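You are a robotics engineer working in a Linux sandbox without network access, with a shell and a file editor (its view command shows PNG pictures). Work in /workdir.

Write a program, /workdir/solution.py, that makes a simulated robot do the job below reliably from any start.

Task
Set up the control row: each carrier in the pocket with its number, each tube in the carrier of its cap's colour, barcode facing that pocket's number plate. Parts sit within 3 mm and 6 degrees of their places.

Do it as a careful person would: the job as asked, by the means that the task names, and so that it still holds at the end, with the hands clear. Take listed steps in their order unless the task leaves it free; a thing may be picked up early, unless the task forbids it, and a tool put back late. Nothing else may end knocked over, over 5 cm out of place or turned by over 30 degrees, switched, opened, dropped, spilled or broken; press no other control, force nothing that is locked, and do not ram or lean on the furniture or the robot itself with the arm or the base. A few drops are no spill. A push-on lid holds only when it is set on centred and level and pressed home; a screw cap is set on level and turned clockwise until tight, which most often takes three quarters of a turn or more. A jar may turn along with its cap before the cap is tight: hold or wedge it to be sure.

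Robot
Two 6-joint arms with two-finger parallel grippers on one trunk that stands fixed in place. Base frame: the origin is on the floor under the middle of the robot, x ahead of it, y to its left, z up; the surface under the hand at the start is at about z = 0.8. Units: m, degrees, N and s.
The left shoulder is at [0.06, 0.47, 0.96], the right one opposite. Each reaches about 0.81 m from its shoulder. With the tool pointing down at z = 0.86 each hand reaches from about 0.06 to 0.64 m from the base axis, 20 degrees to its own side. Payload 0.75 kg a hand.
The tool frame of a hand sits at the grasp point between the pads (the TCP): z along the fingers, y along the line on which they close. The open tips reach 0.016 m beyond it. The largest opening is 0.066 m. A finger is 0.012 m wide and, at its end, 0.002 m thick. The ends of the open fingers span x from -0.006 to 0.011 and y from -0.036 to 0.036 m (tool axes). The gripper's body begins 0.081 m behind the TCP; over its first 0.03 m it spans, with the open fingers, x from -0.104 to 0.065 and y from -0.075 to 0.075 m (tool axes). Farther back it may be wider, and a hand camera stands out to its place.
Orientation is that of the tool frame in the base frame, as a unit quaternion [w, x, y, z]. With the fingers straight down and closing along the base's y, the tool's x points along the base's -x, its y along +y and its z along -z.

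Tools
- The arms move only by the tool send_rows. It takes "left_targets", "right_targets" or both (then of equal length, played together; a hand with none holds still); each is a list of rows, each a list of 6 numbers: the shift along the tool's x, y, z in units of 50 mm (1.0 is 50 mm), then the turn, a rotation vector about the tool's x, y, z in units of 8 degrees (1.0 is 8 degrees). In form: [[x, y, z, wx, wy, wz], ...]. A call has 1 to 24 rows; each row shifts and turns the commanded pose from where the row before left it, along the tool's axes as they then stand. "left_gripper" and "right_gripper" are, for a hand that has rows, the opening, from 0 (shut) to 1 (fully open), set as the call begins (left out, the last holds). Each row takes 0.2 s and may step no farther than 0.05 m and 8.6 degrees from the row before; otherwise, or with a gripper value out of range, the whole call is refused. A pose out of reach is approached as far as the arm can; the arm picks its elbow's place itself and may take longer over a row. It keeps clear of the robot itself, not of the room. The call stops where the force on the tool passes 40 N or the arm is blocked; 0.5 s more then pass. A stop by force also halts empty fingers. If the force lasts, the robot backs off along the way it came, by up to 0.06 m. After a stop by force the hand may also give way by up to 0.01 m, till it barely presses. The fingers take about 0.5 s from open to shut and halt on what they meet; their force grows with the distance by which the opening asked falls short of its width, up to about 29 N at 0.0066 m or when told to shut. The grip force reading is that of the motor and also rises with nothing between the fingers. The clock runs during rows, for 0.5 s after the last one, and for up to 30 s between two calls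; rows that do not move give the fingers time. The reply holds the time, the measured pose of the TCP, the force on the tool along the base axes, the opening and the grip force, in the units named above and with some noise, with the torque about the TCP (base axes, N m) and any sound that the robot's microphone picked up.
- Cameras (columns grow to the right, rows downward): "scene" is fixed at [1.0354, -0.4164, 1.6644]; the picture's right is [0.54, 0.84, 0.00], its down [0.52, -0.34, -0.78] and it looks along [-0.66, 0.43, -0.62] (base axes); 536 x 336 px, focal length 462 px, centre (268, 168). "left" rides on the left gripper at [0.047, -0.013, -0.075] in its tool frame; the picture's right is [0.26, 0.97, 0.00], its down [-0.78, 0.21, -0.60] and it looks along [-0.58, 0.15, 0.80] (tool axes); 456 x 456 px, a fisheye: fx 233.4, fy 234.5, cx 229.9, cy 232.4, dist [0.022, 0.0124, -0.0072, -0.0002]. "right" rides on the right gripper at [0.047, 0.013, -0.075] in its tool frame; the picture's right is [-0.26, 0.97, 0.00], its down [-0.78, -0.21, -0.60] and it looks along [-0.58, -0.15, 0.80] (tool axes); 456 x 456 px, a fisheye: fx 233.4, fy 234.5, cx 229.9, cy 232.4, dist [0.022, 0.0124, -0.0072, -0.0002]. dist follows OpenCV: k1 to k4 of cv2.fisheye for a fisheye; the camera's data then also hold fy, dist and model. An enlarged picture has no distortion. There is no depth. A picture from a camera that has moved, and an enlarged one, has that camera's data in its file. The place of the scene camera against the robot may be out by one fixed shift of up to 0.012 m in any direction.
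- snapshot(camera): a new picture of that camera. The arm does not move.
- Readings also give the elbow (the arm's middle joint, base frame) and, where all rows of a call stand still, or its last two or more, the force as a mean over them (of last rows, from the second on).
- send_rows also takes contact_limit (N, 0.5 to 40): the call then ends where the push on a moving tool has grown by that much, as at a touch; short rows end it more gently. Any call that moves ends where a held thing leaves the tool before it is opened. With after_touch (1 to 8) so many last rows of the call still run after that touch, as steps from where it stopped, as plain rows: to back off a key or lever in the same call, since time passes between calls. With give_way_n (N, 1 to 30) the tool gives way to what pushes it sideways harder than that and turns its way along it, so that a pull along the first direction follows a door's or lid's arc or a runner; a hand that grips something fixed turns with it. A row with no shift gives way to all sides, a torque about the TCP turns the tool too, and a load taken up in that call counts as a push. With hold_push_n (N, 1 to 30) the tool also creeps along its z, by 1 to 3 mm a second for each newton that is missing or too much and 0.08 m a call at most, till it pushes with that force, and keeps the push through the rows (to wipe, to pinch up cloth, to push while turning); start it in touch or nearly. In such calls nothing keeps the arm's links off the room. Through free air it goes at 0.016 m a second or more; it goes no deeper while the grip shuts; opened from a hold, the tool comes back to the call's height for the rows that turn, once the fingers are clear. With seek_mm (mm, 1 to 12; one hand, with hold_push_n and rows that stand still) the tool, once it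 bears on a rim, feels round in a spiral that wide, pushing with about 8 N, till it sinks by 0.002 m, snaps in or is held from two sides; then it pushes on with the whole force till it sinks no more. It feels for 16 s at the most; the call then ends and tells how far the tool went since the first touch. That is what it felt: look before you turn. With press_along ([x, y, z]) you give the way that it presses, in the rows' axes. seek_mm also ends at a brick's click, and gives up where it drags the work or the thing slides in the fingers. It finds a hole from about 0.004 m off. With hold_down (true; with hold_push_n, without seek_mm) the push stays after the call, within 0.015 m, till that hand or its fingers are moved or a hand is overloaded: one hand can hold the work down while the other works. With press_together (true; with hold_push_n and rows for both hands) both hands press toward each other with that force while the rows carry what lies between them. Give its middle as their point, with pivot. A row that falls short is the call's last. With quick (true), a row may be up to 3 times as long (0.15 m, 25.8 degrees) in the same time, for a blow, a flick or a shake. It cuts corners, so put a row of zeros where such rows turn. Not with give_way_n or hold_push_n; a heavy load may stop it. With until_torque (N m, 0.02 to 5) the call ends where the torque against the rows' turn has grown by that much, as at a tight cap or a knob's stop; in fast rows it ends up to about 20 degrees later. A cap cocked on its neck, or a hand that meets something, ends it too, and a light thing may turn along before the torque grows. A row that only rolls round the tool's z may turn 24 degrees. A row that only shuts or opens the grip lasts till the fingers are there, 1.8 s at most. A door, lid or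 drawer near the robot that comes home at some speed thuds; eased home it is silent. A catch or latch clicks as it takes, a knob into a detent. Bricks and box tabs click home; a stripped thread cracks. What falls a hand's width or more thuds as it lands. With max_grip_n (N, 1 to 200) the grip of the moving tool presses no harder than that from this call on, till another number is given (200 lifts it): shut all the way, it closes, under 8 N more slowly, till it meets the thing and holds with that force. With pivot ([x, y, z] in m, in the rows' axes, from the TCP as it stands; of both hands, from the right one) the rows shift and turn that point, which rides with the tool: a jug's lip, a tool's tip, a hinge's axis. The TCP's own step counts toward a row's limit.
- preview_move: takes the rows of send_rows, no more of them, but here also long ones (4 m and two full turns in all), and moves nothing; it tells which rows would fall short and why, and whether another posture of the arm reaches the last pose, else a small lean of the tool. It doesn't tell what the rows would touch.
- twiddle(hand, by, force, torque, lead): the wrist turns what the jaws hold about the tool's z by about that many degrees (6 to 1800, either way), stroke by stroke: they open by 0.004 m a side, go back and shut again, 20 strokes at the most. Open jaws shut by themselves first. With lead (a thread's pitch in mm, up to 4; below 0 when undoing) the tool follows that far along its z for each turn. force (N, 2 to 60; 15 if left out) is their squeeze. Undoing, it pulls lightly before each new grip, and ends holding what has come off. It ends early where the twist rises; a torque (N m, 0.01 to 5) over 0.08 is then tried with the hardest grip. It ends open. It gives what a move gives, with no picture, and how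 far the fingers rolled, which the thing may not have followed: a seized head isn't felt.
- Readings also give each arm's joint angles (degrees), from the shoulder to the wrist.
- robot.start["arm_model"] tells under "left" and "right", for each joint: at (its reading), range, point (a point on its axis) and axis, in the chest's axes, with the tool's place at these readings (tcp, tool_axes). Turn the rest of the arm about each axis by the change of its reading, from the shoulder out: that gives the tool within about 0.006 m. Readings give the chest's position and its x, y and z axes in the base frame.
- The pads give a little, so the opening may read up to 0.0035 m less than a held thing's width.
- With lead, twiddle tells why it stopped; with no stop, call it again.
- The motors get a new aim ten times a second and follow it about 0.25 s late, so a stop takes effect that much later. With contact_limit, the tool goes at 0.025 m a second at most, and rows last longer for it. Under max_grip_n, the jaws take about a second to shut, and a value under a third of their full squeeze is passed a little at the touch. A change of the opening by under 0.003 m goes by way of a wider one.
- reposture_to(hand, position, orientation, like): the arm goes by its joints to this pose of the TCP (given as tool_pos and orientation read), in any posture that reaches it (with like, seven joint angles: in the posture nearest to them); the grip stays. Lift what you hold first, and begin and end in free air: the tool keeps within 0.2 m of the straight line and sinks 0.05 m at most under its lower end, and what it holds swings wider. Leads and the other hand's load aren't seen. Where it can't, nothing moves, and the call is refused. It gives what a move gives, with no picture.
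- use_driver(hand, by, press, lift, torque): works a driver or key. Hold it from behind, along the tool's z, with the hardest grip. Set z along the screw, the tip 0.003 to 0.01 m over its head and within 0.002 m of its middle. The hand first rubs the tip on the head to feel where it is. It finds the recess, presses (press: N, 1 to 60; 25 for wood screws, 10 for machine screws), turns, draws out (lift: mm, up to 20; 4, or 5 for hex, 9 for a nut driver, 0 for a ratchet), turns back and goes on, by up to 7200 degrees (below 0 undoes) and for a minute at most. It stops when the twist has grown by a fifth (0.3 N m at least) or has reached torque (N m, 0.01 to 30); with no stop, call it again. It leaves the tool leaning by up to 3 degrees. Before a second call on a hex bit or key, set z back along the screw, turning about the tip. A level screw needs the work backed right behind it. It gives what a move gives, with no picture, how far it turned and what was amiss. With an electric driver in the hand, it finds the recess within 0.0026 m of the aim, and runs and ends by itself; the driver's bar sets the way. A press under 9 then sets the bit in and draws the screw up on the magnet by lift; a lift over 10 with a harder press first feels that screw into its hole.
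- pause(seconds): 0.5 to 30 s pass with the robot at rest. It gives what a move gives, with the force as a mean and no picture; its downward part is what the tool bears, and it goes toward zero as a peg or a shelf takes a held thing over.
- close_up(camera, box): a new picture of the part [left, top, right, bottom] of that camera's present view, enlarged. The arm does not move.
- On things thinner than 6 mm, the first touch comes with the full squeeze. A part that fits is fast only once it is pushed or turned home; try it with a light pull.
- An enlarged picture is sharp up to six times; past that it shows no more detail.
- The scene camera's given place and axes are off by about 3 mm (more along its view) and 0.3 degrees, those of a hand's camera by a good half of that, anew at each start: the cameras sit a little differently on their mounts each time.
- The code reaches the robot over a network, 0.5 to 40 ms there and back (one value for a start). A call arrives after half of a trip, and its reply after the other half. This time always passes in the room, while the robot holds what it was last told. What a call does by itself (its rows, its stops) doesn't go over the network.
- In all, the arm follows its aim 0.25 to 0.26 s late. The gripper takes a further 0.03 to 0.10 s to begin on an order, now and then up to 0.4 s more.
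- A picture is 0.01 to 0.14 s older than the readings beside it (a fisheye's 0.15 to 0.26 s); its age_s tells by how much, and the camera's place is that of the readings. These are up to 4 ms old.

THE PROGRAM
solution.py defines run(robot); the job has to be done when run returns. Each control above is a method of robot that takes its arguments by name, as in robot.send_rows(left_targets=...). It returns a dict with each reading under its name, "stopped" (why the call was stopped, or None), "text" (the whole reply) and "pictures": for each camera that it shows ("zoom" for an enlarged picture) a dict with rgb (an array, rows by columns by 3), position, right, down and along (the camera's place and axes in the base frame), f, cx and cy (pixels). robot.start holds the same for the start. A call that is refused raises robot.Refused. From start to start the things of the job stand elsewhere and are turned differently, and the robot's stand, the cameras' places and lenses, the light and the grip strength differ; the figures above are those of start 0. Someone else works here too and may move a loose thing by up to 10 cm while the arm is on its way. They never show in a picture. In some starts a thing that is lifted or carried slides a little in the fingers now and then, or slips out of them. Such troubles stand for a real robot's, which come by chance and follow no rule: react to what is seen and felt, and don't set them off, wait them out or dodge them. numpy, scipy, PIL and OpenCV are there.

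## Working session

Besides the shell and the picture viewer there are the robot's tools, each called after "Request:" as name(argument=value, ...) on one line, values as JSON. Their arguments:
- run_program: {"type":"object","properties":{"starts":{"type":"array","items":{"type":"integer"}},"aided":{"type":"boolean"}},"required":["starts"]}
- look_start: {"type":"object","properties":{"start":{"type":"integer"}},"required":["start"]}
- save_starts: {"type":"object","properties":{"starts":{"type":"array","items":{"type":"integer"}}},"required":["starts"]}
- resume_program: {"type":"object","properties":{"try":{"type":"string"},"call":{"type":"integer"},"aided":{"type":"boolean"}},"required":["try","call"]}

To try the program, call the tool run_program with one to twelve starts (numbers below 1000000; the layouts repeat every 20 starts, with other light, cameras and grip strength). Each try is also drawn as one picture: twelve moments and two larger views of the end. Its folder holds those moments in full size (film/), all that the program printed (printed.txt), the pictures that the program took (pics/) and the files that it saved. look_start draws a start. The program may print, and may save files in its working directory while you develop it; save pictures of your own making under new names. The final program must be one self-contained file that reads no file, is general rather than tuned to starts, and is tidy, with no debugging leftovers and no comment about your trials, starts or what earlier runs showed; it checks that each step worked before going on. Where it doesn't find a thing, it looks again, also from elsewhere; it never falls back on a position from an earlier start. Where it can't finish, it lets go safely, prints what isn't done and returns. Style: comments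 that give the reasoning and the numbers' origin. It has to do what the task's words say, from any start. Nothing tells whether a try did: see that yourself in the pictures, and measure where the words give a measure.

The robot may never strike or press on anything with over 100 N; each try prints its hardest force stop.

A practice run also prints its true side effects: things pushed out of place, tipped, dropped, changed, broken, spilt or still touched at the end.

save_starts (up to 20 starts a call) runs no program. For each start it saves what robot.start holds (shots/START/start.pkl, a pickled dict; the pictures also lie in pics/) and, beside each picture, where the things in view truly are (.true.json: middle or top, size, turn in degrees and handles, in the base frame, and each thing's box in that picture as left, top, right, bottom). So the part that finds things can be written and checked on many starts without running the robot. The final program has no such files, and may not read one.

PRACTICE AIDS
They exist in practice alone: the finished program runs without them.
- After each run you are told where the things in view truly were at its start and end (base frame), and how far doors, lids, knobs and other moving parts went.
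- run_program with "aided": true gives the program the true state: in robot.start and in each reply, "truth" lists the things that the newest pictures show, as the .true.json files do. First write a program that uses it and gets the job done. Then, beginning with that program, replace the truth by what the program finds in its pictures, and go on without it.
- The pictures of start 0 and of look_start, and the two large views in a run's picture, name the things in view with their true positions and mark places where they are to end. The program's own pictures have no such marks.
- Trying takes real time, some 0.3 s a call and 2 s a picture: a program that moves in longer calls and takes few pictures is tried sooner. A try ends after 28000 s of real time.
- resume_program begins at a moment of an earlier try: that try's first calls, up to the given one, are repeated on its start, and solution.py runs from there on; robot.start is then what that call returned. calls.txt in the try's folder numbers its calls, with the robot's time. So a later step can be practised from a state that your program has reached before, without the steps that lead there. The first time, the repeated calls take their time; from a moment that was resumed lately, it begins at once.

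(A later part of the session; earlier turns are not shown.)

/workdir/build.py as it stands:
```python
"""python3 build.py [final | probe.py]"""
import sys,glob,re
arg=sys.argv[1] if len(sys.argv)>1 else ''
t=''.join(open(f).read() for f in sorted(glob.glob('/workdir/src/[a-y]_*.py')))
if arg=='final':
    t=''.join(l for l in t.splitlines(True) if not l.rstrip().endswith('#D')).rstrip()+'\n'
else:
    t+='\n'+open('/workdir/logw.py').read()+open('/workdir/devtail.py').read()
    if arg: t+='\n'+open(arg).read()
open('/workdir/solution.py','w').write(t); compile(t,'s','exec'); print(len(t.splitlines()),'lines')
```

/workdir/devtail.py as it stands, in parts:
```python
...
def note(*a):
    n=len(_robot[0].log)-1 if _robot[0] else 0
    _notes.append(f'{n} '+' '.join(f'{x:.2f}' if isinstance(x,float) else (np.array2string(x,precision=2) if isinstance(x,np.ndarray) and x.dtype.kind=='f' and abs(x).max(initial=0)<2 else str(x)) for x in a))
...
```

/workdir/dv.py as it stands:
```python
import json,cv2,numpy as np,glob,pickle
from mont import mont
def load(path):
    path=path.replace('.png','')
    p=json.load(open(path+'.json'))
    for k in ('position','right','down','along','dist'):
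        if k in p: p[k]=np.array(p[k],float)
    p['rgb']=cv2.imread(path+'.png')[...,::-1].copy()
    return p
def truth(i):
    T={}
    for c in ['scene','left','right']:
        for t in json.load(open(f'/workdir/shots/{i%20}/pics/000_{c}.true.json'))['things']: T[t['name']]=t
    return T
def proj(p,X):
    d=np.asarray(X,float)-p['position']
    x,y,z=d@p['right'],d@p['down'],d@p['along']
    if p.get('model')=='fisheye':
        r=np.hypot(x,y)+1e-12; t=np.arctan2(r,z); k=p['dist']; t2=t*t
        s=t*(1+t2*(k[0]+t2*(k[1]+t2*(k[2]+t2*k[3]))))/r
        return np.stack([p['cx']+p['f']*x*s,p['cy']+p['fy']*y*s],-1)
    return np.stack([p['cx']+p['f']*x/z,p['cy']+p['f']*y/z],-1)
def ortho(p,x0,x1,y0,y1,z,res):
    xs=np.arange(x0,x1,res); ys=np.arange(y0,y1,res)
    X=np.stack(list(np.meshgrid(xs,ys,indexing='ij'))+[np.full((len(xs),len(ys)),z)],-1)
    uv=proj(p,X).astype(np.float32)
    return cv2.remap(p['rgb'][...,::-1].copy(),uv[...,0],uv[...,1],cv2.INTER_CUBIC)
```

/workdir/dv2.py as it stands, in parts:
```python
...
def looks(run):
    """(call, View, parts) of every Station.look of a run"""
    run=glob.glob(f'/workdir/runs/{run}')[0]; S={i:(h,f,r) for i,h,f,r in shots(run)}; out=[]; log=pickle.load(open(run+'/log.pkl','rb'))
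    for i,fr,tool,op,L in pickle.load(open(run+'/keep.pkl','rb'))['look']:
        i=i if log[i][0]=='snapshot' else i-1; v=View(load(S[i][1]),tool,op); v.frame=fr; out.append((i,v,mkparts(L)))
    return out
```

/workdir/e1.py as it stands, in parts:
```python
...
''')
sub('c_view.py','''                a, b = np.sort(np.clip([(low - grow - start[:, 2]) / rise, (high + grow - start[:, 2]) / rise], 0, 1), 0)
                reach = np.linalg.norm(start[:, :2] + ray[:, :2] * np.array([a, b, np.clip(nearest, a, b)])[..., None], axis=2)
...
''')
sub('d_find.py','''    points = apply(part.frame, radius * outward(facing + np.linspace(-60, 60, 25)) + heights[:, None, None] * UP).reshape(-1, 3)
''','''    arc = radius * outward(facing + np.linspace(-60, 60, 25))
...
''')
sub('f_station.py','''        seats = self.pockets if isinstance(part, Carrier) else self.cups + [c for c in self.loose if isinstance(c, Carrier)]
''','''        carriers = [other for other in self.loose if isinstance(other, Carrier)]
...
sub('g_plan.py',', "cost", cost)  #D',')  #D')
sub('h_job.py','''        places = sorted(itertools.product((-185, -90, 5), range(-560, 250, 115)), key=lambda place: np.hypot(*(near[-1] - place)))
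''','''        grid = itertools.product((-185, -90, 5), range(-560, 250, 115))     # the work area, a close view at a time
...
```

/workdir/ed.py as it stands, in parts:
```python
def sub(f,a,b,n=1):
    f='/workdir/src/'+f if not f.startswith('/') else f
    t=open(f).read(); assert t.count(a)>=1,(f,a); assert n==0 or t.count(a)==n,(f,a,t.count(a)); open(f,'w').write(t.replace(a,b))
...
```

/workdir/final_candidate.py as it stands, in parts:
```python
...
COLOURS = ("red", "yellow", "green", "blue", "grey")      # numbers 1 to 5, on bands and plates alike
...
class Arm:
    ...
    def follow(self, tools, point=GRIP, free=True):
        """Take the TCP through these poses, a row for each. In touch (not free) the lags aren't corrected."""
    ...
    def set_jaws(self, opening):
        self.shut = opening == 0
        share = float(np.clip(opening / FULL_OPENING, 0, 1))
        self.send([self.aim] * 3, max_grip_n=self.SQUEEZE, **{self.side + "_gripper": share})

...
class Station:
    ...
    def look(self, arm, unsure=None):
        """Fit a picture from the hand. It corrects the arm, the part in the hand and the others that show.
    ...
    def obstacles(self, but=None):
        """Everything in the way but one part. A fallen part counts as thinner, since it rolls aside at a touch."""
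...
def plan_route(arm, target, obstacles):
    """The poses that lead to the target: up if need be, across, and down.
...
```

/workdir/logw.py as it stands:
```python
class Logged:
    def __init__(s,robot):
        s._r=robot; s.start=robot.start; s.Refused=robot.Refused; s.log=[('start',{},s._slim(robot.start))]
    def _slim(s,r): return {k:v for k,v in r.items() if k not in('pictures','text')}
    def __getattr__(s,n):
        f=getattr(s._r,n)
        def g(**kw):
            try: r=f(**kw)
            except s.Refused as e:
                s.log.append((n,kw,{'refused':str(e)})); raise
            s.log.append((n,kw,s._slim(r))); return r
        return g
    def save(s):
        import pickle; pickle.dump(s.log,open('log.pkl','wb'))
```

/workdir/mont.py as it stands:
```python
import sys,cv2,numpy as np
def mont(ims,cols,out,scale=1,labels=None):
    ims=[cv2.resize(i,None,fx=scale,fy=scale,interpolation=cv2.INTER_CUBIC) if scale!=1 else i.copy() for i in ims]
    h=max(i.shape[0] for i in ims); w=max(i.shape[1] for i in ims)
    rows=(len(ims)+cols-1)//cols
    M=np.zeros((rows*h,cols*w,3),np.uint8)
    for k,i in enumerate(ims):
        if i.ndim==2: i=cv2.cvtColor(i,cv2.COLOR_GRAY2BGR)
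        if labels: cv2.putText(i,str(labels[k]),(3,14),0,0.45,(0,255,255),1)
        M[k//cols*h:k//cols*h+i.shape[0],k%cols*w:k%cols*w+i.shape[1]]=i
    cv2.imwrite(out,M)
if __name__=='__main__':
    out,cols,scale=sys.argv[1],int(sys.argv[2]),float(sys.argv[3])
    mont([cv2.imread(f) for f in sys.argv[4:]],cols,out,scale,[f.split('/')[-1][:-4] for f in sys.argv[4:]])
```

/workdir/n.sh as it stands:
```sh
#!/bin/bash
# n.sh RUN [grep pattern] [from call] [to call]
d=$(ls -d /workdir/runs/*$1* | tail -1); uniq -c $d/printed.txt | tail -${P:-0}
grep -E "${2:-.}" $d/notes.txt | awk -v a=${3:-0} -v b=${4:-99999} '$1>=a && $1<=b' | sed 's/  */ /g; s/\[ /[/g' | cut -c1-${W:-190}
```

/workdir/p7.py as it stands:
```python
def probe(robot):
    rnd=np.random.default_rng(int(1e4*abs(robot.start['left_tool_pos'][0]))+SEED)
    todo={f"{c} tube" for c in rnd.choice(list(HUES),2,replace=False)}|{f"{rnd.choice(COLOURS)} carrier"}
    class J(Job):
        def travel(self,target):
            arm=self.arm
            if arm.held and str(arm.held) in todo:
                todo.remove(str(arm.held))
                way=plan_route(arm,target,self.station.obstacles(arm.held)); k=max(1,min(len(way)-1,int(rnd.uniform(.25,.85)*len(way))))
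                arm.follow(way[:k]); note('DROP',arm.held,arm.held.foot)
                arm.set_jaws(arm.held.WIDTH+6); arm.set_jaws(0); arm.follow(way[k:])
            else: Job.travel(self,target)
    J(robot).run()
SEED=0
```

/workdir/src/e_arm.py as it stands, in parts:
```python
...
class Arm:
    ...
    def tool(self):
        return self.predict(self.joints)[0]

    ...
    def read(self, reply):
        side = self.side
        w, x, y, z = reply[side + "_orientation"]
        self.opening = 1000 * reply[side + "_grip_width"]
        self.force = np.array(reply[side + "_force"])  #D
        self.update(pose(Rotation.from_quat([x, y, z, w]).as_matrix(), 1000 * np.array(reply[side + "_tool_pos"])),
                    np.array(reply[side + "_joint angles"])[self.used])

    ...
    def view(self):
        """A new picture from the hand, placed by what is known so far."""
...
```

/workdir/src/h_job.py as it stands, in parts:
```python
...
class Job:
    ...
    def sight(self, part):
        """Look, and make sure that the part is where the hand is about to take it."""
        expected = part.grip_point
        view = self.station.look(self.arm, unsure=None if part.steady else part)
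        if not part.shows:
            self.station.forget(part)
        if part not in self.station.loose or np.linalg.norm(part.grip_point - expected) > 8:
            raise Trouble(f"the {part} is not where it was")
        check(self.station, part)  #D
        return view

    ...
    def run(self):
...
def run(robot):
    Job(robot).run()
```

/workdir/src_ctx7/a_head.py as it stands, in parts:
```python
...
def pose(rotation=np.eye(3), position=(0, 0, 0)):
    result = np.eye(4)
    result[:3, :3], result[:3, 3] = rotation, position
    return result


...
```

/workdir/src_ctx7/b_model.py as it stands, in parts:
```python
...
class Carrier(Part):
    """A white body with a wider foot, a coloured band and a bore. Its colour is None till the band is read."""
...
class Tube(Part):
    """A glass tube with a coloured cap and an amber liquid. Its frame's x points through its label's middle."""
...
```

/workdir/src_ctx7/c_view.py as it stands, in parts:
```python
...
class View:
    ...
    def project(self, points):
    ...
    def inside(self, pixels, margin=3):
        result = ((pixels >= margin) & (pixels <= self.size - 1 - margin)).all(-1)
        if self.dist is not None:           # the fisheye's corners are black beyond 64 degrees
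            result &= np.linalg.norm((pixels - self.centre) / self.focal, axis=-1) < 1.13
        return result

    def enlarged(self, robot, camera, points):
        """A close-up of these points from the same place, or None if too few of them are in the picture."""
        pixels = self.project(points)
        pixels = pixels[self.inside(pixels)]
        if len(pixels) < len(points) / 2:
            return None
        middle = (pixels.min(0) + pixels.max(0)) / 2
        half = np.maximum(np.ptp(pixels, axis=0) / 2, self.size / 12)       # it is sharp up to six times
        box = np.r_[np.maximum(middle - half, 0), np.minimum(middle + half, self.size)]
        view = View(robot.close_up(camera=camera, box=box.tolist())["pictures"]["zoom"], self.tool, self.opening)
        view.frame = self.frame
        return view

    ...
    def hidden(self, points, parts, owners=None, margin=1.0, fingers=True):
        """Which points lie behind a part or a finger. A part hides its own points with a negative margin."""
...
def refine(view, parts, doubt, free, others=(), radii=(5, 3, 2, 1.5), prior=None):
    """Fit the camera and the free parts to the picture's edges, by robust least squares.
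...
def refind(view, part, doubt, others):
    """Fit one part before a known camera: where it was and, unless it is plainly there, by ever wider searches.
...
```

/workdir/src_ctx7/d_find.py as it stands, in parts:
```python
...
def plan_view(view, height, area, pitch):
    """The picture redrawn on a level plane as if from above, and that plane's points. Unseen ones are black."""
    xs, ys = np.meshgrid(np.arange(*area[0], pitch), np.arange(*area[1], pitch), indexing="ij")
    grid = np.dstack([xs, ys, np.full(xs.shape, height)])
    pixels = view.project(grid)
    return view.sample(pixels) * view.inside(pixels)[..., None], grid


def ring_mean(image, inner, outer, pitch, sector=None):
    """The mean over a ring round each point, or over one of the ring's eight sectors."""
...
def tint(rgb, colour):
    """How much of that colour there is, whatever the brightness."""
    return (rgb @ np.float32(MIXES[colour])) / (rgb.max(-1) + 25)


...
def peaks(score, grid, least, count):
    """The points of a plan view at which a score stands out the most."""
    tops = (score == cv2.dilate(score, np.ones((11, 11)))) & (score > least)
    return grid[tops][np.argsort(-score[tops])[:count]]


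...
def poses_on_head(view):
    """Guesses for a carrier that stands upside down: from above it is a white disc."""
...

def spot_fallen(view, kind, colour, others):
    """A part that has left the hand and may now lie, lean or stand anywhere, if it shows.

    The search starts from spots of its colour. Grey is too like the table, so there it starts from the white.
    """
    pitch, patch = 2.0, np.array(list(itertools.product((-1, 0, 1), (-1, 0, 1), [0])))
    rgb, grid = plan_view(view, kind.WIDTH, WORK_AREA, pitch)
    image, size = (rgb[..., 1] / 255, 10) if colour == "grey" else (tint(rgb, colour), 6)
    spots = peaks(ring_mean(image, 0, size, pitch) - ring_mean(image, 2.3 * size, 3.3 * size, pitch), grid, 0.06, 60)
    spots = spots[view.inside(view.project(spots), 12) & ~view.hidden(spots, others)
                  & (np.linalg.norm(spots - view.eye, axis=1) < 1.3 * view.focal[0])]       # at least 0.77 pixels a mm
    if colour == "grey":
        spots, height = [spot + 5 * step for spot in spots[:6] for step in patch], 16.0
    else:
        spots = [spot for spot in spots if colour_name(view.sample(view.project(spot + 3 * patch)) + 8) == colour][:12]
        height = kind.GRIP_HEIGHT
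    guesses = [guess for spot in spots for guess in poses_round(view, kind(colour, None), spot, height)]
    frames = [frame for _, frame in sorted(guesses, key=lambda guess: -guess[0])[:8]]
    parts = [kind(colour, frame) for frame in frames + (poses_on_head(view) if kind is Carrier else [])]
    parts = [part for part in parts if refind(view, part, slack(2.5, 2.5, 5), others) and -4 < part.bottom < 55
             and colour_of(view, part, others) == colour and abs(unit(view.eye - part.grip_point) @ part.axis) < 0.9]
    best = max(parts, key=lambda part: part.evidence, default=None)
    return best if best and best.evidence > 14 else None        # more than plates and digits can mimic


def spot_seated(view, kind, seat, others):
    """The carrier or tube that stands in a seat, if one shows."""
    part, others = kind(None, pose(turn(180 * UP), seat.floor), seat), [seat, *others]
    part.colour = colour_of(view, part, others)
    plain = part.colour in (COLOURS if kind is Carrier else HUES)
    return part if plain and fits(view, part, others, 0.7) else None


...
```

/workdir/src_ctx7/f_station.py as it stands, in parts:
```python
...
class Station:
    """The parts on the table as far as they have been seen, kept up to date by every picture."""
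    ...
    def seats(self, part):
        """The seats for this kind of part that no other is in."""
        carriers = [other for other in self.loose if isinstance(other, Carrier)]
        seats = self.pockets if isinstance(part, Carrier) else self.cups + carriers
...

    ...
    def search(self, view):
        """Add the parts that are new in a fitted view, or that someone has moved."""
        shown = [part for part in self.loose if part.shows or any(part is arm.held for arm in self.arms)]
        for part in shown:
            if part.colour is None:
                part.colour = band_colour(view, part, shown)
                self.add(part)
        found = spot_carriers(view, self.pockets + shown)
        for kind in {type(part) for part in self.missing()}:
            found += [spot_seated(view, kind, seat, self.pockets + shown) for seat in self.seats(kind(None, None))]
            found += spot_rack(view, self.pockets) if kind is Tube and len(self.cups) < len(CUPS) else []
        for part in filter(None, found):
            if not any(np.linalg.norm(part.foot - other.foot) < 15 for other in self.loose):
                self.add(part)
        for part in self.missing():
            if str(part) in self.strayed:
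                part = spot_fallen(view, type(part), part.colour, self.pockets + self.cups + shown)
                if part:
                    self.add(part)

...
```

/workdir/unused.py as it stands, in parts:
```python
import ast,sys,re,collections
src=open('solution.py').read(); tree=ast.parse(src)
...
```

```bash
cd /workdir && export OMP_NUM_THREADS=1; python3 - <<'E'
from ed import *
sub('c_view.py','''    def enlarged(self, robot, camera, points):''','''    def resolves(self, points):
        """Whether a cap at these points spans 13 pixels, enough to tell it from a plate or a digit."""
        return np.linalg.norm(points - self.eye, axis=-1) < 1.3 * self.focal[0]

    def enlarged(self, robot, camera, points):''')
sub('d_find.py','''    spots = spots[view.inside(view.project(spots), 12) & ~view.hidden(spots, others)
                  & (np.linalg.norm(spots - view.eye, axis=1) < 1.3 * view.focal[0])]       # at least 0.77 pixels a mm
''','''    spots = spots[view.inside(view.project(spots), 12) & ~view.hidden(spots, others) & view.resolves(spots)]
''')
sub('d_find.py','''def spot_fallen(view, kind, colour, others):''','''def poses_on_foot(view, colour):
    """Guesses for a tube that has stayed upright where it landed, on the table or on the row's plate."""
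    pitch, floor = 2.0, PLATE[4] / 2
    rgb, grid = plan_view(view, floor + Tube.GRIP_HEIGHT, WORK_AREA, pitch)
    image = tint(rgb, colour)
    caps = peaks(ring_mean(image, 0, 6, pitch) - ring_mean(image, 14, 20, pitch), grid, 0.06, 3)
    return [pose(position=(x, y, floor)) for x, y, _ in caps[view.resolves(caps)]]


def spot_fallen(view, kind, colour, others):''')
sub('d_find.py','''    parts = [kind(colour, frame) for frame in frames + (poses_on_head(view) if kind is Carrier else [])]
''','''    frames += poses_on_head(view) if kind is Carrier else poses_on_foot(view, colour)
    parts = [kind(colour, frame) for frame in frames]
''')
sub('f_station.py','''            found += [spot_seated(view, kind, seat, self.pockets + shown) for seat in self.seats(kind(None, None))]
''','''            seats = [seat for seat in self.seats(kind(None, None)) if view.resolves(seat.floor + kind.HEIGHT * UP)]
            found += [spot_seated(view, kind, seat, self.pockets + shown) for seat in seats]
''')
E
python3 t_up.py | cut -c1-200; python3 t_f3.py | tail -1
```

```text
386 dist 148 slant 51 True 65 0.75 ev 13 [-33.04   1.41   4.3 ] 1 yellow | found None
388 dist 162 slant 45 True 63 0.76 ev 13 [-33.14   1.86   4.62] 1 yellow | found None
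392 dist 221 slant 50 True 34 0.85 ev 10 [-33.93   1.66   5.06] 1 yellow | found None
394 dist 221 slant 50 True 63 0.84 ev 18 [-32.38   1.97   3.55] 1 yellow | found (array([-32.14,   1.89,   3.21]), 1, 18)
396 dist 271 slant 59 False 0 0.00 ev -0 [-34.6   2.3   4.6] 0 grey | found None
398 dist 136 slant 45 True 64 0.78 ev 15 [-33.43   2.44   4.12] 0 yellow | found (array([-33.35,   2.5 ,   3.93]), 0, 15)
400 dist 208 slant 59 True 47 0.72 ev 8 [-33.21   0.6    4.81] 1 yellow | found None
404 dist 292 slant 61 True 35 1.00 ev 16 [-32.77   2.42   4.82] 1 yellow | found (array([-34.8 ,   3.11,   6.55]), 2, 15)
410 dist 289 slant 64 False 13 0.92 ev 5 [-34.6   2.3   4.6] 0 grey | found None
415 dist 292 slant 60 False 30 0.50 ev -2 [-34.6   2.3   4.6] 0 yellow | found None
441 dist 169 slant 40 True 62 0.77 ev 14 [-32.92   1.73   3.13] 0 yellow | found (array([-32.57,   1.57,   2.37]), 0, 15)
443 dist 161 slant 45 True 63 0.78 ev 14 [-32.63   2.18   3.37] 0 yellow | found (array([-32.47,   2.07,   3.11]), 0, 14)
445 dist 181 slant 41 True 62 0.79 ev 15 [-33.52   2.37   4.57] 1 yellow | found (array([-33.33,   2.  ,   3.85]), 1, 15)
447 dist 229 slant 56 True 64 0.77 ev 14 [-32.62   2.31   4.2 ] 1 yellow | found None
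449 dist 235 slant 53 True 25 0.64 ev 2 [-33.27   2.1    4.74] 1 yellow | found None
452 dist 243 slant 54 False 0 0.00 ev -0 [-34.6   2.3   4.6] 0 None | found None
454 dist 271 slant 59 True 64 0.80 ev 16 [-33.29   2.51   4.65] 1 yellow | found (array([-33.98,   1.15,   6.01]), 1, 15)
459 dist 303 slant 62 True 66 0.82 ev 18 [-30.01   2.28   2.66] 0 yellow | found None
496 dist 207 slant 47 True 28 0.68 ev 4 [-35.07   0.62   4.57] 1 grey | found None
498 dist 184 slant 46 True 43 0.81 ev 11 [-35.13   0.65   4.77] 1 yellow | found None
500 dist 260 slant 58 False 0 0.00 ev -0 [-34.6   2.3   4.6] 0 None | found None
502 dist 210 slant 47 True 47 0.85 ev 14 [-33.37   1.76   4.42] 1 yellow | found (array([-32.96,   1.3 ,   3.54]), 1, 14)
504 dist 291 slant 60 True 66 0.89 ev 23 [-33.42  -0.19   4.56] 1 yellow | found (array([-33.79,   0.37,   5.18]), 2, 24)
506 dist 114 slant 31 True 58 0.91 ev 21 [-34.15   1.12   4.05] 0 yellow | found (array([-34.16,   1.07,   3.81]), 0, 21)
508 dist 153 slant 43 True 63 0.76 ev 13 [-32.32   1.22   3.84] 1 yellow | found None
512 dist 260 slant 56 True 29 0.62 ev 2 [-32.93   1.64   4.8 ] 2 yellow | found None
518 dist 234 slant 56 True 65 0.89 ev 22 [-31.16   1.77   2.55] 0 yellow | found (array([-32.96,   2.03,   4.52]), 1, 20)
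found 43 wrong 4 of 90 false []
```

```bash
cd /workdir && python3 build.py final && awk 'length>120' solution.py; python3 unused.py; python3 build.py p7.py
```

```text
2067 lines
local local_edges {'eye'}
2155 lines
```

Request:
run_program(starts=[1040,1041,1045,1046], aided=true)

```text
start 1040: the program ran to its end; ended at 2159 s after 1191 calls; force stops 0; side effects: none; picture: runs/033_start1040/film.png
truly, at the start (base frame, m): red banded carrier middle [0.265, 0.175, 0.823], turned -127.0 degrees; yellow banded carrier middle [0.332, 0.175, 0.823], turned 11.0 degrees; green banded carrier middle [0.345, 0.098, 0.823], turned -117.0 degrees; blue banded carrier middle [0.358, 0.021, 0.823], turned 151.0 degrees; grey banded carrier middle [0.436, 0.216, 0.823], turned 11.0 degrees; red capped control tube middle [0.305, -0.078, 0.845], turned -40.0 degrees; yellow capped control tube middle [0.305, -0.166, 0.845], turned -125.0 degrees; green capped control tube middle [0.305, -0.034, 0.845], turned -80.0 degrees; blue capped control tube middle [0.305, -0.122, 0.845], turned -155.0 degrees; far left drawer middle [0.378, -0.006, 0.626], slid to 0.0 (shut 0.0, open 0.36)
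truly, at the end (base frame, m): red banded carrier middle [0.467, 0.134, 0.828], turned -121.0 degrees; yellow banded carrier middle [0.459, 0.077, 0.828], turned -4.0 degrees; green banded carrier middle [0.454, 0.019, 0.828], turned -126.0 degrees; blue banded carrier middle [0.457, -0.039, 0.828], turned 112.0 degrees; grey banded carrier middle [0.468, -0.095, 0.828], turned -25.0 degrees; red capped control tube middle [0.467, 0.134, 0.863], turned -91.0 degrees; yellow capped control tube middle [0.458, 0.076, 0.863], turned -88.0 degrees; green capped control tube middle [0.454, 0.018, 0.863], turned -92.0 degrees; blue capped control tube middle [0.457, -0.04, 0.863], turned -91.0 degrees; flat-top tube carrier middle [0.559, -0.546, 0.913], turned -65.0 degrees; sample tube middle [0.61, -0.539, 0.946], turned -30.0 degrees; funnel-mouth tube carrier middle [0.61, -0.539, 0.913], turned -80.0 degrees
truly, parts that move: far left drawer slides from 0 (shut) to 360 (open) mm: 0 at the start, 0 to 0 on the way, 0 at the end; middle left drawer slides from 0 (shut) to 360 (open) mm: 0 at the start, 0 to 0 on the way, 0 at the end
Trouble: the blue carrier slipped out of the fingers.
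Trouble: the blue carrier is not where it was.
Trouble: the blue carrier is not where it was.
Trouble: the blue carrier is not where it was.
Trouble: the blue carrier is not where it was.
Trouble: the blue carrier is not where it was.
Trouble: the blue carrier is not where it was.
Trouble: the blue carrier is not where it was.
Trouble: the blue carrier is not where it was.
Trouble: the blue carrier is not where it was.
Trouble: the blue carrier is not where it was.
Trouble: the blue carrier is not where it was.
Trouble: the blue carrier is not where it was.
Trouble: the blue carrier is not where it was.
Trouble: the blue carrier is not where it was.
Trouble: the blue carrier is not where it was.
Trouble: the blue carrier is not where it was.
Trouble: the blue carrier is not where it was.
Trouble: the blue carrier is not where it was.
Trouble: the blue carrier is not where it was.
Trouble: the blue carrier is not where it was.
Trouble: the blue carrier is not where it was.
Trouble: the blue carrier is not where it was.
Trouble: the blue carrier is not where it was.
Trouble: the blue carrier is not where it was.
Trouble: the blue carrier is not where it was.
Trouble: the blue carrier is not where it was.
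Trouble: the blue carrier is not where it was.
Trouble: the blue carrier is not where it was.
Trouble: the blue carrier is not where it was.
Trouble: the blue carrier is not where it was.
Trouble: the blue carrier is not where it was.
Trouble: the blue carrier is not where it was.
Trouble: the blue carrier is not where it was.
Trouble: the green tube slipped out of the fingers.
Trouble: the yellow tube slipped out of the fingers.
The control row is set up.

start 1041: the program ran to its end; ended at 647 s after 489 calls; force stops 0; side effects: none; picture: runs/033_start1041/film.png
truly, at the start (base frame, m): red banded carrier middle [0.356, 0.022, 0.823], turned 85.0 degrees; yellow banded carrier middle [0.343, 0.256, 0.823], turned 84.0 degrees; green banded carrier middle [0.361, -0.092, 0.823], turned 119.0 degrees; blue banded carrier middle [0.48, 0.24, 0.823], turned -71.0 degrees; grey banded carrier middle [0.357, 0.192, 0.823], turned -33.0 degrees; red capped control tube middle [0.305, -0.078, 0.845], turned -40.0 degrees; yellow capped control tube middle [0.305, -0.166, 0.845], turned -125.0 degrees; green capped control tube middle [0.305, -0.034, 0.845], turned -80.0 degrees; blue capped control tube middle [0.305, -0.122, 0.845], turned -155.0 degrees; far left drawer middle [0.378, -0.006, 0.626], slid to 0.0 (shut 0.0, open 0.36)
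truly, at the end (base frame, m): red banded carrier middle [0.468, 0.135, 0.828], turned 92.0 degrees; yellow banded carrier middle [0.458, 0.078, 0.828], turned 93.0 degrees; green banded carrier middle [0.454, 0.021, 0.828], turned 79.0 degrees; blue banded carrier middle [0.459, -0.039, 0.828], turned -71.0 degrees; grey banded carrier middle [0.468, -0.096, 0.828], turned -87.0 degrees; red capped control tube middle [0.468, 0.134, 0.863], turned -91.0 degrees; yellow capped control tube middle [0.458, 0.077, 0.863], turned -89.0 degrees; green capped control tube middle [0.454, 0.021, 0.863], turned -90.0 degrees; blue capped control tube middle [0.459, -0.039, 0.863], turned -91.0 degrees; flat-top tube carrier middle [0.559, -0.546, 0.913], turned -65.0 degrees; sample tube middle [0.61, -0.539, 0.946], turned -30.0 degrees; funnel-mouth tube carrier middle [0.61, -0.539, 0.913], turned -80.0 degrees
truly, parts that move: far left drawer slides from 0 (shut) to 360 (open) mm: 0 at the start, 0 to 0 on the way, 0 at the end; middle left drawer slides from 0 (shut) to 360 (open) mm: 0 at the start, 0 to 0 on the way, 0 at the end
Trouble: the yellow carrier slipped out of the fingers.
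Trouble: the red tube slipped out of the fingers.
Trouble: the yellow tube slipped out of the fingers.
The control row is set up.

start 1045: the program ran to its end; ended at 796 s after 563 calls; force stops 0; side effects: none; picture: runs/033_start1045/film.png
truly, at the start (base frame, m): red banded carrier middle [0.347, 0.131, 0.823], turned 63.0 degrees; yellow banded carrier middle [0.364, 0.264, 0.823], turned -145.0 degrees; green banded carrier middle [0.368, -0.15, 0.823], turned -36.0 degrees; blue banded carrier middle [0.28, 0.103, 0.823], turned -112.0 degrees; grey banded carrier middle [0.349, 0.057, 0.823], turned -126.0 degrees; red capped control tube middle [0.305, -0.078, 0.845], turned -40.0 degrees; yellow capped control tube middle [0.305, -0.166, 0.845], turned -125.0 degrees; green capped control tube middle [0.305, -0.034, 0.845], turned -80.0 degrees; blue capped control tube middle [0.305, -0.122, 0.845], turned -155.0 degrees; far left drawer middle [0.378, -0.006, 0.626], slid to 0.0 (shut 0.0, open 0.36)
truly, at the end (base frame, m): red banded carrier middle [0.467, 0.135, 0.828], turned 74.0 degrees; yellow banded carrier middle [0.457, 0.078, 0.828], turned -165.0 degrees; green banded carrier middle [0.456, 0.02, 0.828], turned -62.0 degrees; blue banded carrier middle [0.457, -0.039, 0.828], turned -140.0 degrees; grey banded carrier middle [0.468, -0.096, 0.828], turned -172.0 degrees; red capped control tube middle [0.467, 0.136, 0.863], turned -92.0 degrees; yellow capped control tube middle [0.456, 0.079, 0.863], turned -90.0 degrees; green capped control tube middle [0.456, 0.019, 0.863], turned -90.0 degrees; blue capped control tube middle [0.457, -0.039, 0.863], turned -91.0 degrees; flat-top tube carrier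 middle [0.559, -0.546, 0.913], turned -65.0 degrees; sample tube middle [0.61, -0.539, 0.946], turned -30.0 degrees; funnel-mouth tube carrier middle [0.61, -0.539, 0.913], turned -80.0 degrees
truly, parts that move: far left drawer slides from 0 (shut) to 360 (open) mm: 0 at the start, 0 to 0 on the way, 0 at the end; middle left drawer slides from 0 (shut) to 360 (open) mm: 0 at the start, 0 to 0 on the way, 0 at the end
Trouble: the blue tube slipped out of the fingers.
Trouble: the yellow tube slipped out of the fingers.
The control row is set up.

start 1046: the program ran to its end; ended at 770 s after 557 calls; force stops 0; side effects: none; picture: runs/033_start1046/film.png
truly, at the start (base frame, m): red banded carrier middle [0.364, 0.016, 0.823], turned -2.0 degrees; yellow banded carrier middle [0.284, 0.029, 0.823], turned 166.0 degrees; green banded carrier middle [0.36, -0.049, 0.823], turned 31.0 degrees; blue banded carrier middle [0.301, 0.141, 0.823], turned -35.0 degrees; grey banded carrier middle [0.387, 0.187, 0.823], turned 147.0 degrees; red capped control tube middle [0.305, -0.128, 0.845], turned -40.0 degrees; yellow capped control tube middle [0.305, -0.216, 0.845], turned -125.0 degrees; green capped control tube middle [0.305, -0.084, 0.845], turned -80.0 degrees; blue capped control tube middle [0.305, -0.172, 0.845], turned -155.0 degrees
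truly, at the end (base frame, m): red banded carrier middle [0.466, 0.086, 0.828], turned 7.0 degrees; yellow banded carrier middle [0.459, 0.028, 0.828], turned 165.0 degrees; green banded carrier middle [0.456, -0.03, 0.828], turned 36.0 degrees; blue banded carrier middle [0.458, -0.089, 0.828], turned -40.0 degrees; grey banded carrier middle [0.466, -0.147, 0.828], turned 117.0 degrees; red capped control tube middle [0.465, 0.086, 0.863], turned -91.0 degrees; yellow capped control tube middle [0.459, 0.028, 0.863], turned -89.0 degrees; green capped control tube middle [0.455, -0.031, 0.863], turned -90.0 degrees; blue capped control tube middle [0.458, -0.089, 0.863], turned -92.0 degrees; flat-top tube carrier middle [0.559, -0.596, 0.913], turned -65.0 degrees; sample tube middle [0.61, -0.589, 0.946], turned -30.0 degrees; funnel-mouth tube carrier middle [0.61, -0.589, 0.913], turned -80.0 degrees
truly, parts that move: far left drawer slides from 0 (shut) to 360 (open) mm: 0 at the start, 0 to 0 on the way, 0 at the end
Trouble: the yellow carrier slipped out of the fingers.
Trouble: the blue tube slipped out of the fingers.
Trouble: the yellow tube slipped out of the fingers.
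The control row is set up.
```

```bash
cd /workdir && W=210 ./n.sh 033_start1040 'PLAN|TROUBLE|DROP|add|forget|truth blue carrier' | grep -A42 'DROP blue carrier' | head -48; echo ...;  W=210 ./n.sh 033_start1040 'PLAN blue carrier' | cut -c1-150 | tail -12; W=210 ./n.sh 033_start1040 'truth yellow tube|DROP|add yellow tube' | grep -A4 'DROP yellow'
```

```text
105 DROP blue carrier [-65.8 -34.5 18.5]
108 TROUBLE the blue carrier slipped out of the fingers
112 forget blue carrier
112 add blue carrier [-85.5 -46.4 -0.0] 0.00 35 0.86
112 truth blue carrier at [-83.6 -46.7 25.0] est-true [-1.9 0.3 -2.0] tilt 7 est 0.00 yaw 163.00 label 73.00 est -0.00
112 PLAN blue carrier right blue pocket [3.0 -58.0 4.3] [0.00 0.00 1.00] cost 0.93 h 35.00 tilt 18 95 50
115 truth blue carrier at [-83.6 -46.7 25.0] est-true [-1.39 0.50 -2.00] tilt 7 est 0.01 yaw 163.00 label 73.00 est 0.00
117 forget blue carrier
117 TROUBLE the blue carrier is not where it was
119 add blue carrier [-85.4 -46.3 0.0] 0.00 46 0.98
119 truth blue carrier at [-83.6 -46.7 25.0] est-true [-1.77 0.39 -2.00] tilt 7 est 0.00 yaw 163.00 label 73.00 est -0.00
119 PLAN blue carrier right blue pocket [3.0 -58.0 4.3] [0.00 0.00 1.00] cost 1.96 h 35.00 tilt 18 125 50
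122 truth blue carrier at [-83.6 -46.7 25.0] est-true [-1.99 0.25 -2.00] tilt 7 est 0.01 yaw 163.00 label 73.00 est -0.00
124 truth blue carrier at [-83.6 -46.7 25.0] est-true [-1.7 0.4 -2.0] tilt 7 est 0.01 yaw 163.00 label 73.00 est -0.00
126 forget blue carrier
126 TROUBLE the blue carrier is not where it was
128 add blue carrier [-85.5 -46.4 0.0] 0.00 46 0.89
128 truth blue carrier at [-83.6 -46.7 25.0] est-true [-1.91 0.26 -2.00] tilt 7 est 0.00 yaw 163.00 label 73.00 est -0.00
128 PLAN blue carrier right blue pocket [3.0 -58.0 4.3] [0.00 0.00 1.00] cost 2.70 h 35.00 tilt 18 -10 45
132 truth blue carrier at [-83.6 -46.7 25.0] est-true [-0.22 -0.45 -1.99] tilt 7 est 0.00 yaw 163.00 label 73.00 est -0.00
134 truth blue carrier at [-83.6 -46.7 25.0] est-true [-0.16 -0.33 -1.98] tilt 7 est 0.01 yaw 163.00 label 73.00 est -0.00
136 forget blue carrier
136 TROUBLE the blue carrier is not where it was
139 add unread carrier [-84.6 -47.0 0.0] 0.00 46 0.91
141 add blue carrier [-84.5 -46.3 0.0] 0.01 45 0.98
141 truth blue carrier at [-83.6 -46.7 25.0] est-true [-0.88 0.43 -1.99] tilt 7 est 0.01 yaw 163.00 label 73.00 est 0.00
141 PLAN blue carrier right blue pocket [3.0 -58.0 4.3] [0.00 0.00 1.00] cost 2.72 h 35.00 tilt 18 75 50
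144 truth blue carrier at [-83.6 -46.7 25.0] est-true [-1.11 0.55 -1.99] tilt 7 est 0.01 yaw 163.00 label 73.00 est 0.00
147 forget blue carrier
147 TROUBLE the blue carrier is not where it was
150 add blue carrier [-85.1 -46.2 0.0] 0.00 46 0.96
150 truth blue carrier at [-83.6 -46.7 25.0] est-true [-1.52 0.51 -2.00] tilt 7 est 0.00 yaw 163.00 label 73.00 est -0.00
150 PLAN blue carrier right blue pocket [3.0 -58.0 4.3] [0.00 0.00 1.00] cost 4.66 h 35.00 tilt 12 25 45
153 forget blue carrier
153 TROUBLE the blue carrier is not where it was
155 add grey carrier [-84.7 -46.6 0.0] 0.00 47 0.94
173 add grey carrier [-19.9 195.7 -0.0] 0.00 44 0.93
180 add grey carrier [-19.4 196.8 -0.0] 0.00 46 1.00
188 add grey carrier [-19.6 196.8 -0.0] 0.00 44 1.00
213 add unread carrier [-84.8 -46.8 -0.0] 0.00 43 1.00
215 add blue carrier [-85.0 -46.0 0.0] 0.00 45 0.98
215 truth blue carrier at [-83.6 -46.7 25.0] est-true [-1.43 0.73 -2.00] tilt 7 est 0.00 yaw 163.00 label 73.00 est 0.00
215 PLAN blue carrier left blue pocket [3.0 -58.0 4.3] [0.00 0.00 1.00] cost 5.04 h 35.00 tilt 30 -65 -65
...
608 PLAN blue carrier right blue pocket [3.0 -58.0 4.3] [0.00 0.00 1.00] cost 10.06 h 35.00 tilt 12 -30 60
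617 PLAN blue carrier right blue pocket [3.0 -58.0 4.3] [0.00 0.00 1.00] cost 10.40 h 35.00 tilt 36 90 15
622 PLAN blue carrier right blue pocket [3.0 -58.0 4.3] [0.00 0.00 1.00] cost 10.72 h 35.00 tilt 12 -70 60
633 PLAN blue carrier right blue pocket [3.0 -58.0 4.3] [0.00 0.00 1.00] cost 11.27 h 35.00 tilt 12 95 60
641 PLAN blue carrier right blue pocket [3.0 -58.0 4.3] [0.00 0.00 1.00] cost 11.76 h 35.00 tilt 12 10 60
793 PLAN blue carrier left blue pocket [3.0 -58.0 4.3] [0.00 0.00 1.00] cost 11.18 h 35.00 tilt 30 -90 -65
798 PLAN blue carrier left blue pocket [3.0 -58.0 4.3] [0.00 0.00 1.00] cost 12.21 h 35.00 tilt 30 -130 -65
808 PLAN blue carrier left blue pocket [3.0 -58.0 4.3] [0.00 0.00 1.00] cost 13.01 h 35.00 tilt 30 -60 -65
814 PLAN blue carrier left None [-185.0 20.0 0.0] [0.00 0.00 1.00] cost 13.47 h 35.00 tilt 12 -30 -45
824 PLAN blue carrier left blue pocket [3.0 -58.0 4.3] [0.00 0.00 1.00] cost 13.58 h 35.00 tilt 54 -80 -5
831 PLAN blue carrier right blue pocket [3.0 -58.0 4.3] [0.00 0.00 1.00] cost 13.96 h 35.00 tilt 12 45 60
843 PLAN blue carrier right blue pocket [3.0 -58.0 4.3] [0.00 0.00 1.00] cost 12.14 h 35.00 tilt -12 -50 -100
1010 DROP yellow tube [-38.2 -2.9 56.2]
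1027 add yellow tube [-35.0 -3.6 2.9] 0.58 64 0.80
1027 truth yellow tube at [-37.6 -2.7 45.0] est-true [2.5 -1.3 -2.1] tilt 0 est 0.58 yaw -97.00 label 173.00 est -23.75
1109 truth yellow tube at [-37.6 -2.7 45.0] est-true [-0.36 -0.54 -0.24] tilt 0 est 0.25 yaw -97.00 label 173.00 est 172.42
1112 truth yellow tube at [-37.6 -2.7 45.0] est-true [0.3 -0.9 2.3] tilt 0 est 0.39 yaw -97.00 label 173.00 est 172.75
```

```bash
cd /workdir && cat > t_lean.py <<'E'
exec(open('/workdir/dv2.py').read())
CUP=[Cup(np.array([-150.,y,0])) for y in(-54,-98,-142,-186)]
N=[l.split() for l in open('runs/033_start1040/notes.txt')]
calls=[int(l[0]) for l in N if l[1:4]==['TROUBLE','the','blue'] and 'where' in l]
L={i:(v,P) for i,v,P in looks('033_start1040')}
prev=None
for i in sorted(L):
    v,P=L[i]; b=[p for p in P if str(p)=='blue carrier']
    if i in calls:
        others=[p for p in P if str(p)!='blue carrier']+CUP
        c=Carrier('blue',(b[0] if b else prev).frame); refine(v,[c],FIXED,{c:Station.RESTING},others); a=(c.count,round(c.support,2))
        c=Carrier('blue',(b[0] if b else prev).frame); g=c.grip_point; ok=refind(v,c,Station.LET_GO,others)
        print(i,bool(b),f'{v.tool[2,3]:.0f}',*a,'->',ok,c.count,f'{c.support:.2f} lean {c.lean:.1f}',c.foot,f'{np.linalg.norm(c.grip_point-g):.1f}')
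    if b: prev=b[0]
E
OMP_NUM_THREADS=1 python3 t_lean.py
```

```text
117 True 74 83 0.49 -> True 83 0.89 lean 7.3 [-79.9  -46.55   1.7 ] 1.8
126 True 47 82 0.43 -> True 84 0.88 lean 6.7 [-80.19 -46.45   1.69] 1.9
136 True 49 84 0.35 -> True 81 0.88 lean 6.0 [-80.7  -46.5    1.77] 1.7
147 True 67 82 0.46 -> True 81 0.77 lean 6.2 [-80.77 -45.93   1.37] 1.3
153 True 86 81 0.52 -> True 78 0.78 lean 5.8 [-80.81 -46.15   1.15] 1.3
219 True 78 84 0.46 -> True 83 0.87 lean 7.1 [-80.13 -45.81   1.2 ] 1.3
224 True 87 81 0.48 -> True 84 0.93 lean 6.6 [-80.46 -46.31   1.2 ] 1.3
229 True 88 83 0.48 -> True 82 0.93 lean 6.7 [-80.58 -46.09   1.2 ] 1.4
234 True 85 84 0.45 -> True 82 0.87 lean 7.0 [-80.11 -46.29   0.94] 1.5
246 True 45 82 0.48 -> True 84 0.88 lean 6.8 [-79.97 -46.36   1.53] 1.8
251 True 79 83 0.42 -> True 84 0.89 lean 7.0 [-80.25 -46.16   1.37] 1.5
259 True 72 82 0.49 -> True 79 0.81 lean 5.8 [-81.15 -45.71   1.34] 1.2
328 True 48 84 0.31 -> True 83 0.78 lean 6.2 [-80.75 -46.19   1.58] 1.7
339 True 68 82 0.5 -> True 81 0.79 lean 5.9 [-80.83 -45.71   1.06] 1.1
399 True 73 81 0.48 -> True 78 0.79 lean 5.3 [-81.53 -46.39   1.73] 1.7
548 True 83 82 0.45 -> True 84 0.89 lean 6.6 [-80.32 -46.38   1.11] 1.5
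556 True 69 84 0.45 -> True 84 0.94 lean 6.5 [-80.49 -45.78   1.34] 1.7
561 True 85 84 0.49 -> True 82 0.83 lean 6.6 [-80.39 -46.27   0.98] 1.1
573 True 48 84 0.37 -> True 83 0.86 lean 6.9 [-80.08 -46.33   1.65] 2.1
584 True 47 83 0.45 -> True 83 0.92 lean 6.8 [-80.03 -46.17   1.26] 1.2
593 True 50 85 0.4 -> True 85 0.92 lean 6.8 [-79.64 -46.74   1.8 ] 2.6
603 True 51 81 0.44 -> True 82 0.73 lean 6.7 [-80.29 -46.41   0.75] 0.5
613 True 70 82 0.45 -> True 79 0.80 lean 6.2 [-80.31 -46.08   0.96] 1.0
620 True 87 83 0.41 -> True 84 0.86 lean 7.2 [-80.06 -46.31   1.41] 1.4
629 True 71 82 0.48 -> True 83 0.81 lean 6.2 [-80.51 -45.55   1.6 ] 1.9
639 True 70 81 0.46 -> True 80 0.84 lean 7.1 [-80.01 -46.23   1.38] 1.5
646 True 71 80 0.48 -> True 79 0.77 lean 5.7 [-81.19 -46.24   1.75] 1.7
796 True 85 83 0.48 -> True 83 0.93 lean 6.5 [-80.47 -46.16   1.22] 1.8
806 True 51 84 0.45 -> True 84 0.87 lean 6.5 [-80.35 -45.81   1.28] 1.6
811 True 82 81 0.47 -> True 84 0.83 lean 6.4 [-80.51 -46.28   1.  ] 1.2
820 True 69 81 0.46 -> True 78 0.76 lean 5.8 [-80.74 -46.05   1.04] 1.0
827 True 85 85 0.44 -> True 84 0.88 lean 6.5 [-80.65 -45.92   1.42] 1.4
839 True 70 82 0.49 -> True 78 0.82 lean 5.6 [-81.24 -45.57   1.09] 1.1
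```

```bash
cd /workdir && python3 - <<'E'
from ed import *
sub('h_job.py','''        view = self.station.look(self.arm, unsure=None if part.steady else part)
''','''        view = self.station.look(self.arm, unsure=None if part.steady else part)
        if part.steady and not part.shows and part in self.station.loose:     # it may lean, as on the plate's edge
            view = self.station.look(self.arm, unsure=part)
''')
E
python3 build.py final && awk 'length>120' solution.py; cp solution.py final_candidate.py
cat > p12.py <<'E'
def probe(robot):
    rnd=np.random.default_rng(int(1e4*abs(robot.start['left_tool_pos'][0]))+int(1e4*abs(robot.start['pictures']['scene']['position'][0])))
    todo={f"{c} carrier" for c in rnd.choice(COLOURS,3,replace=False)}
    class J(Job):
        def travel(self,target):
            arm=self.arm
            if len(robot.log)>650: raise RuntimeError('call budget of the probe')
            if arm.held and str(arm.held) in todo:
                todo.remove(str(arm.held))
                way=plan_route(arm,target,self.station.obstacles(arm.held)); k=max(1,min(len(way)-1,int(rnd.uniform(.1,.95)*len(way))))
                arm.follow(way[:k]); note('DROP',arm.held,arm.held.foot)
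                arm.set_jaws(arm.held.WIDTH+6); arm.set_jaws(0); arm.follow(way[k:])
            else: Job.travel(self,target)
        def unfinished(self): return [p for p in Job.unfinished(self) if isinstance(p,Carrier) or p.fallen]
        def look_over(self): self.checked=True
    J(robot).run()
E
python3 build.py p12.py
```

```text
2069 lines
2159 lines
```

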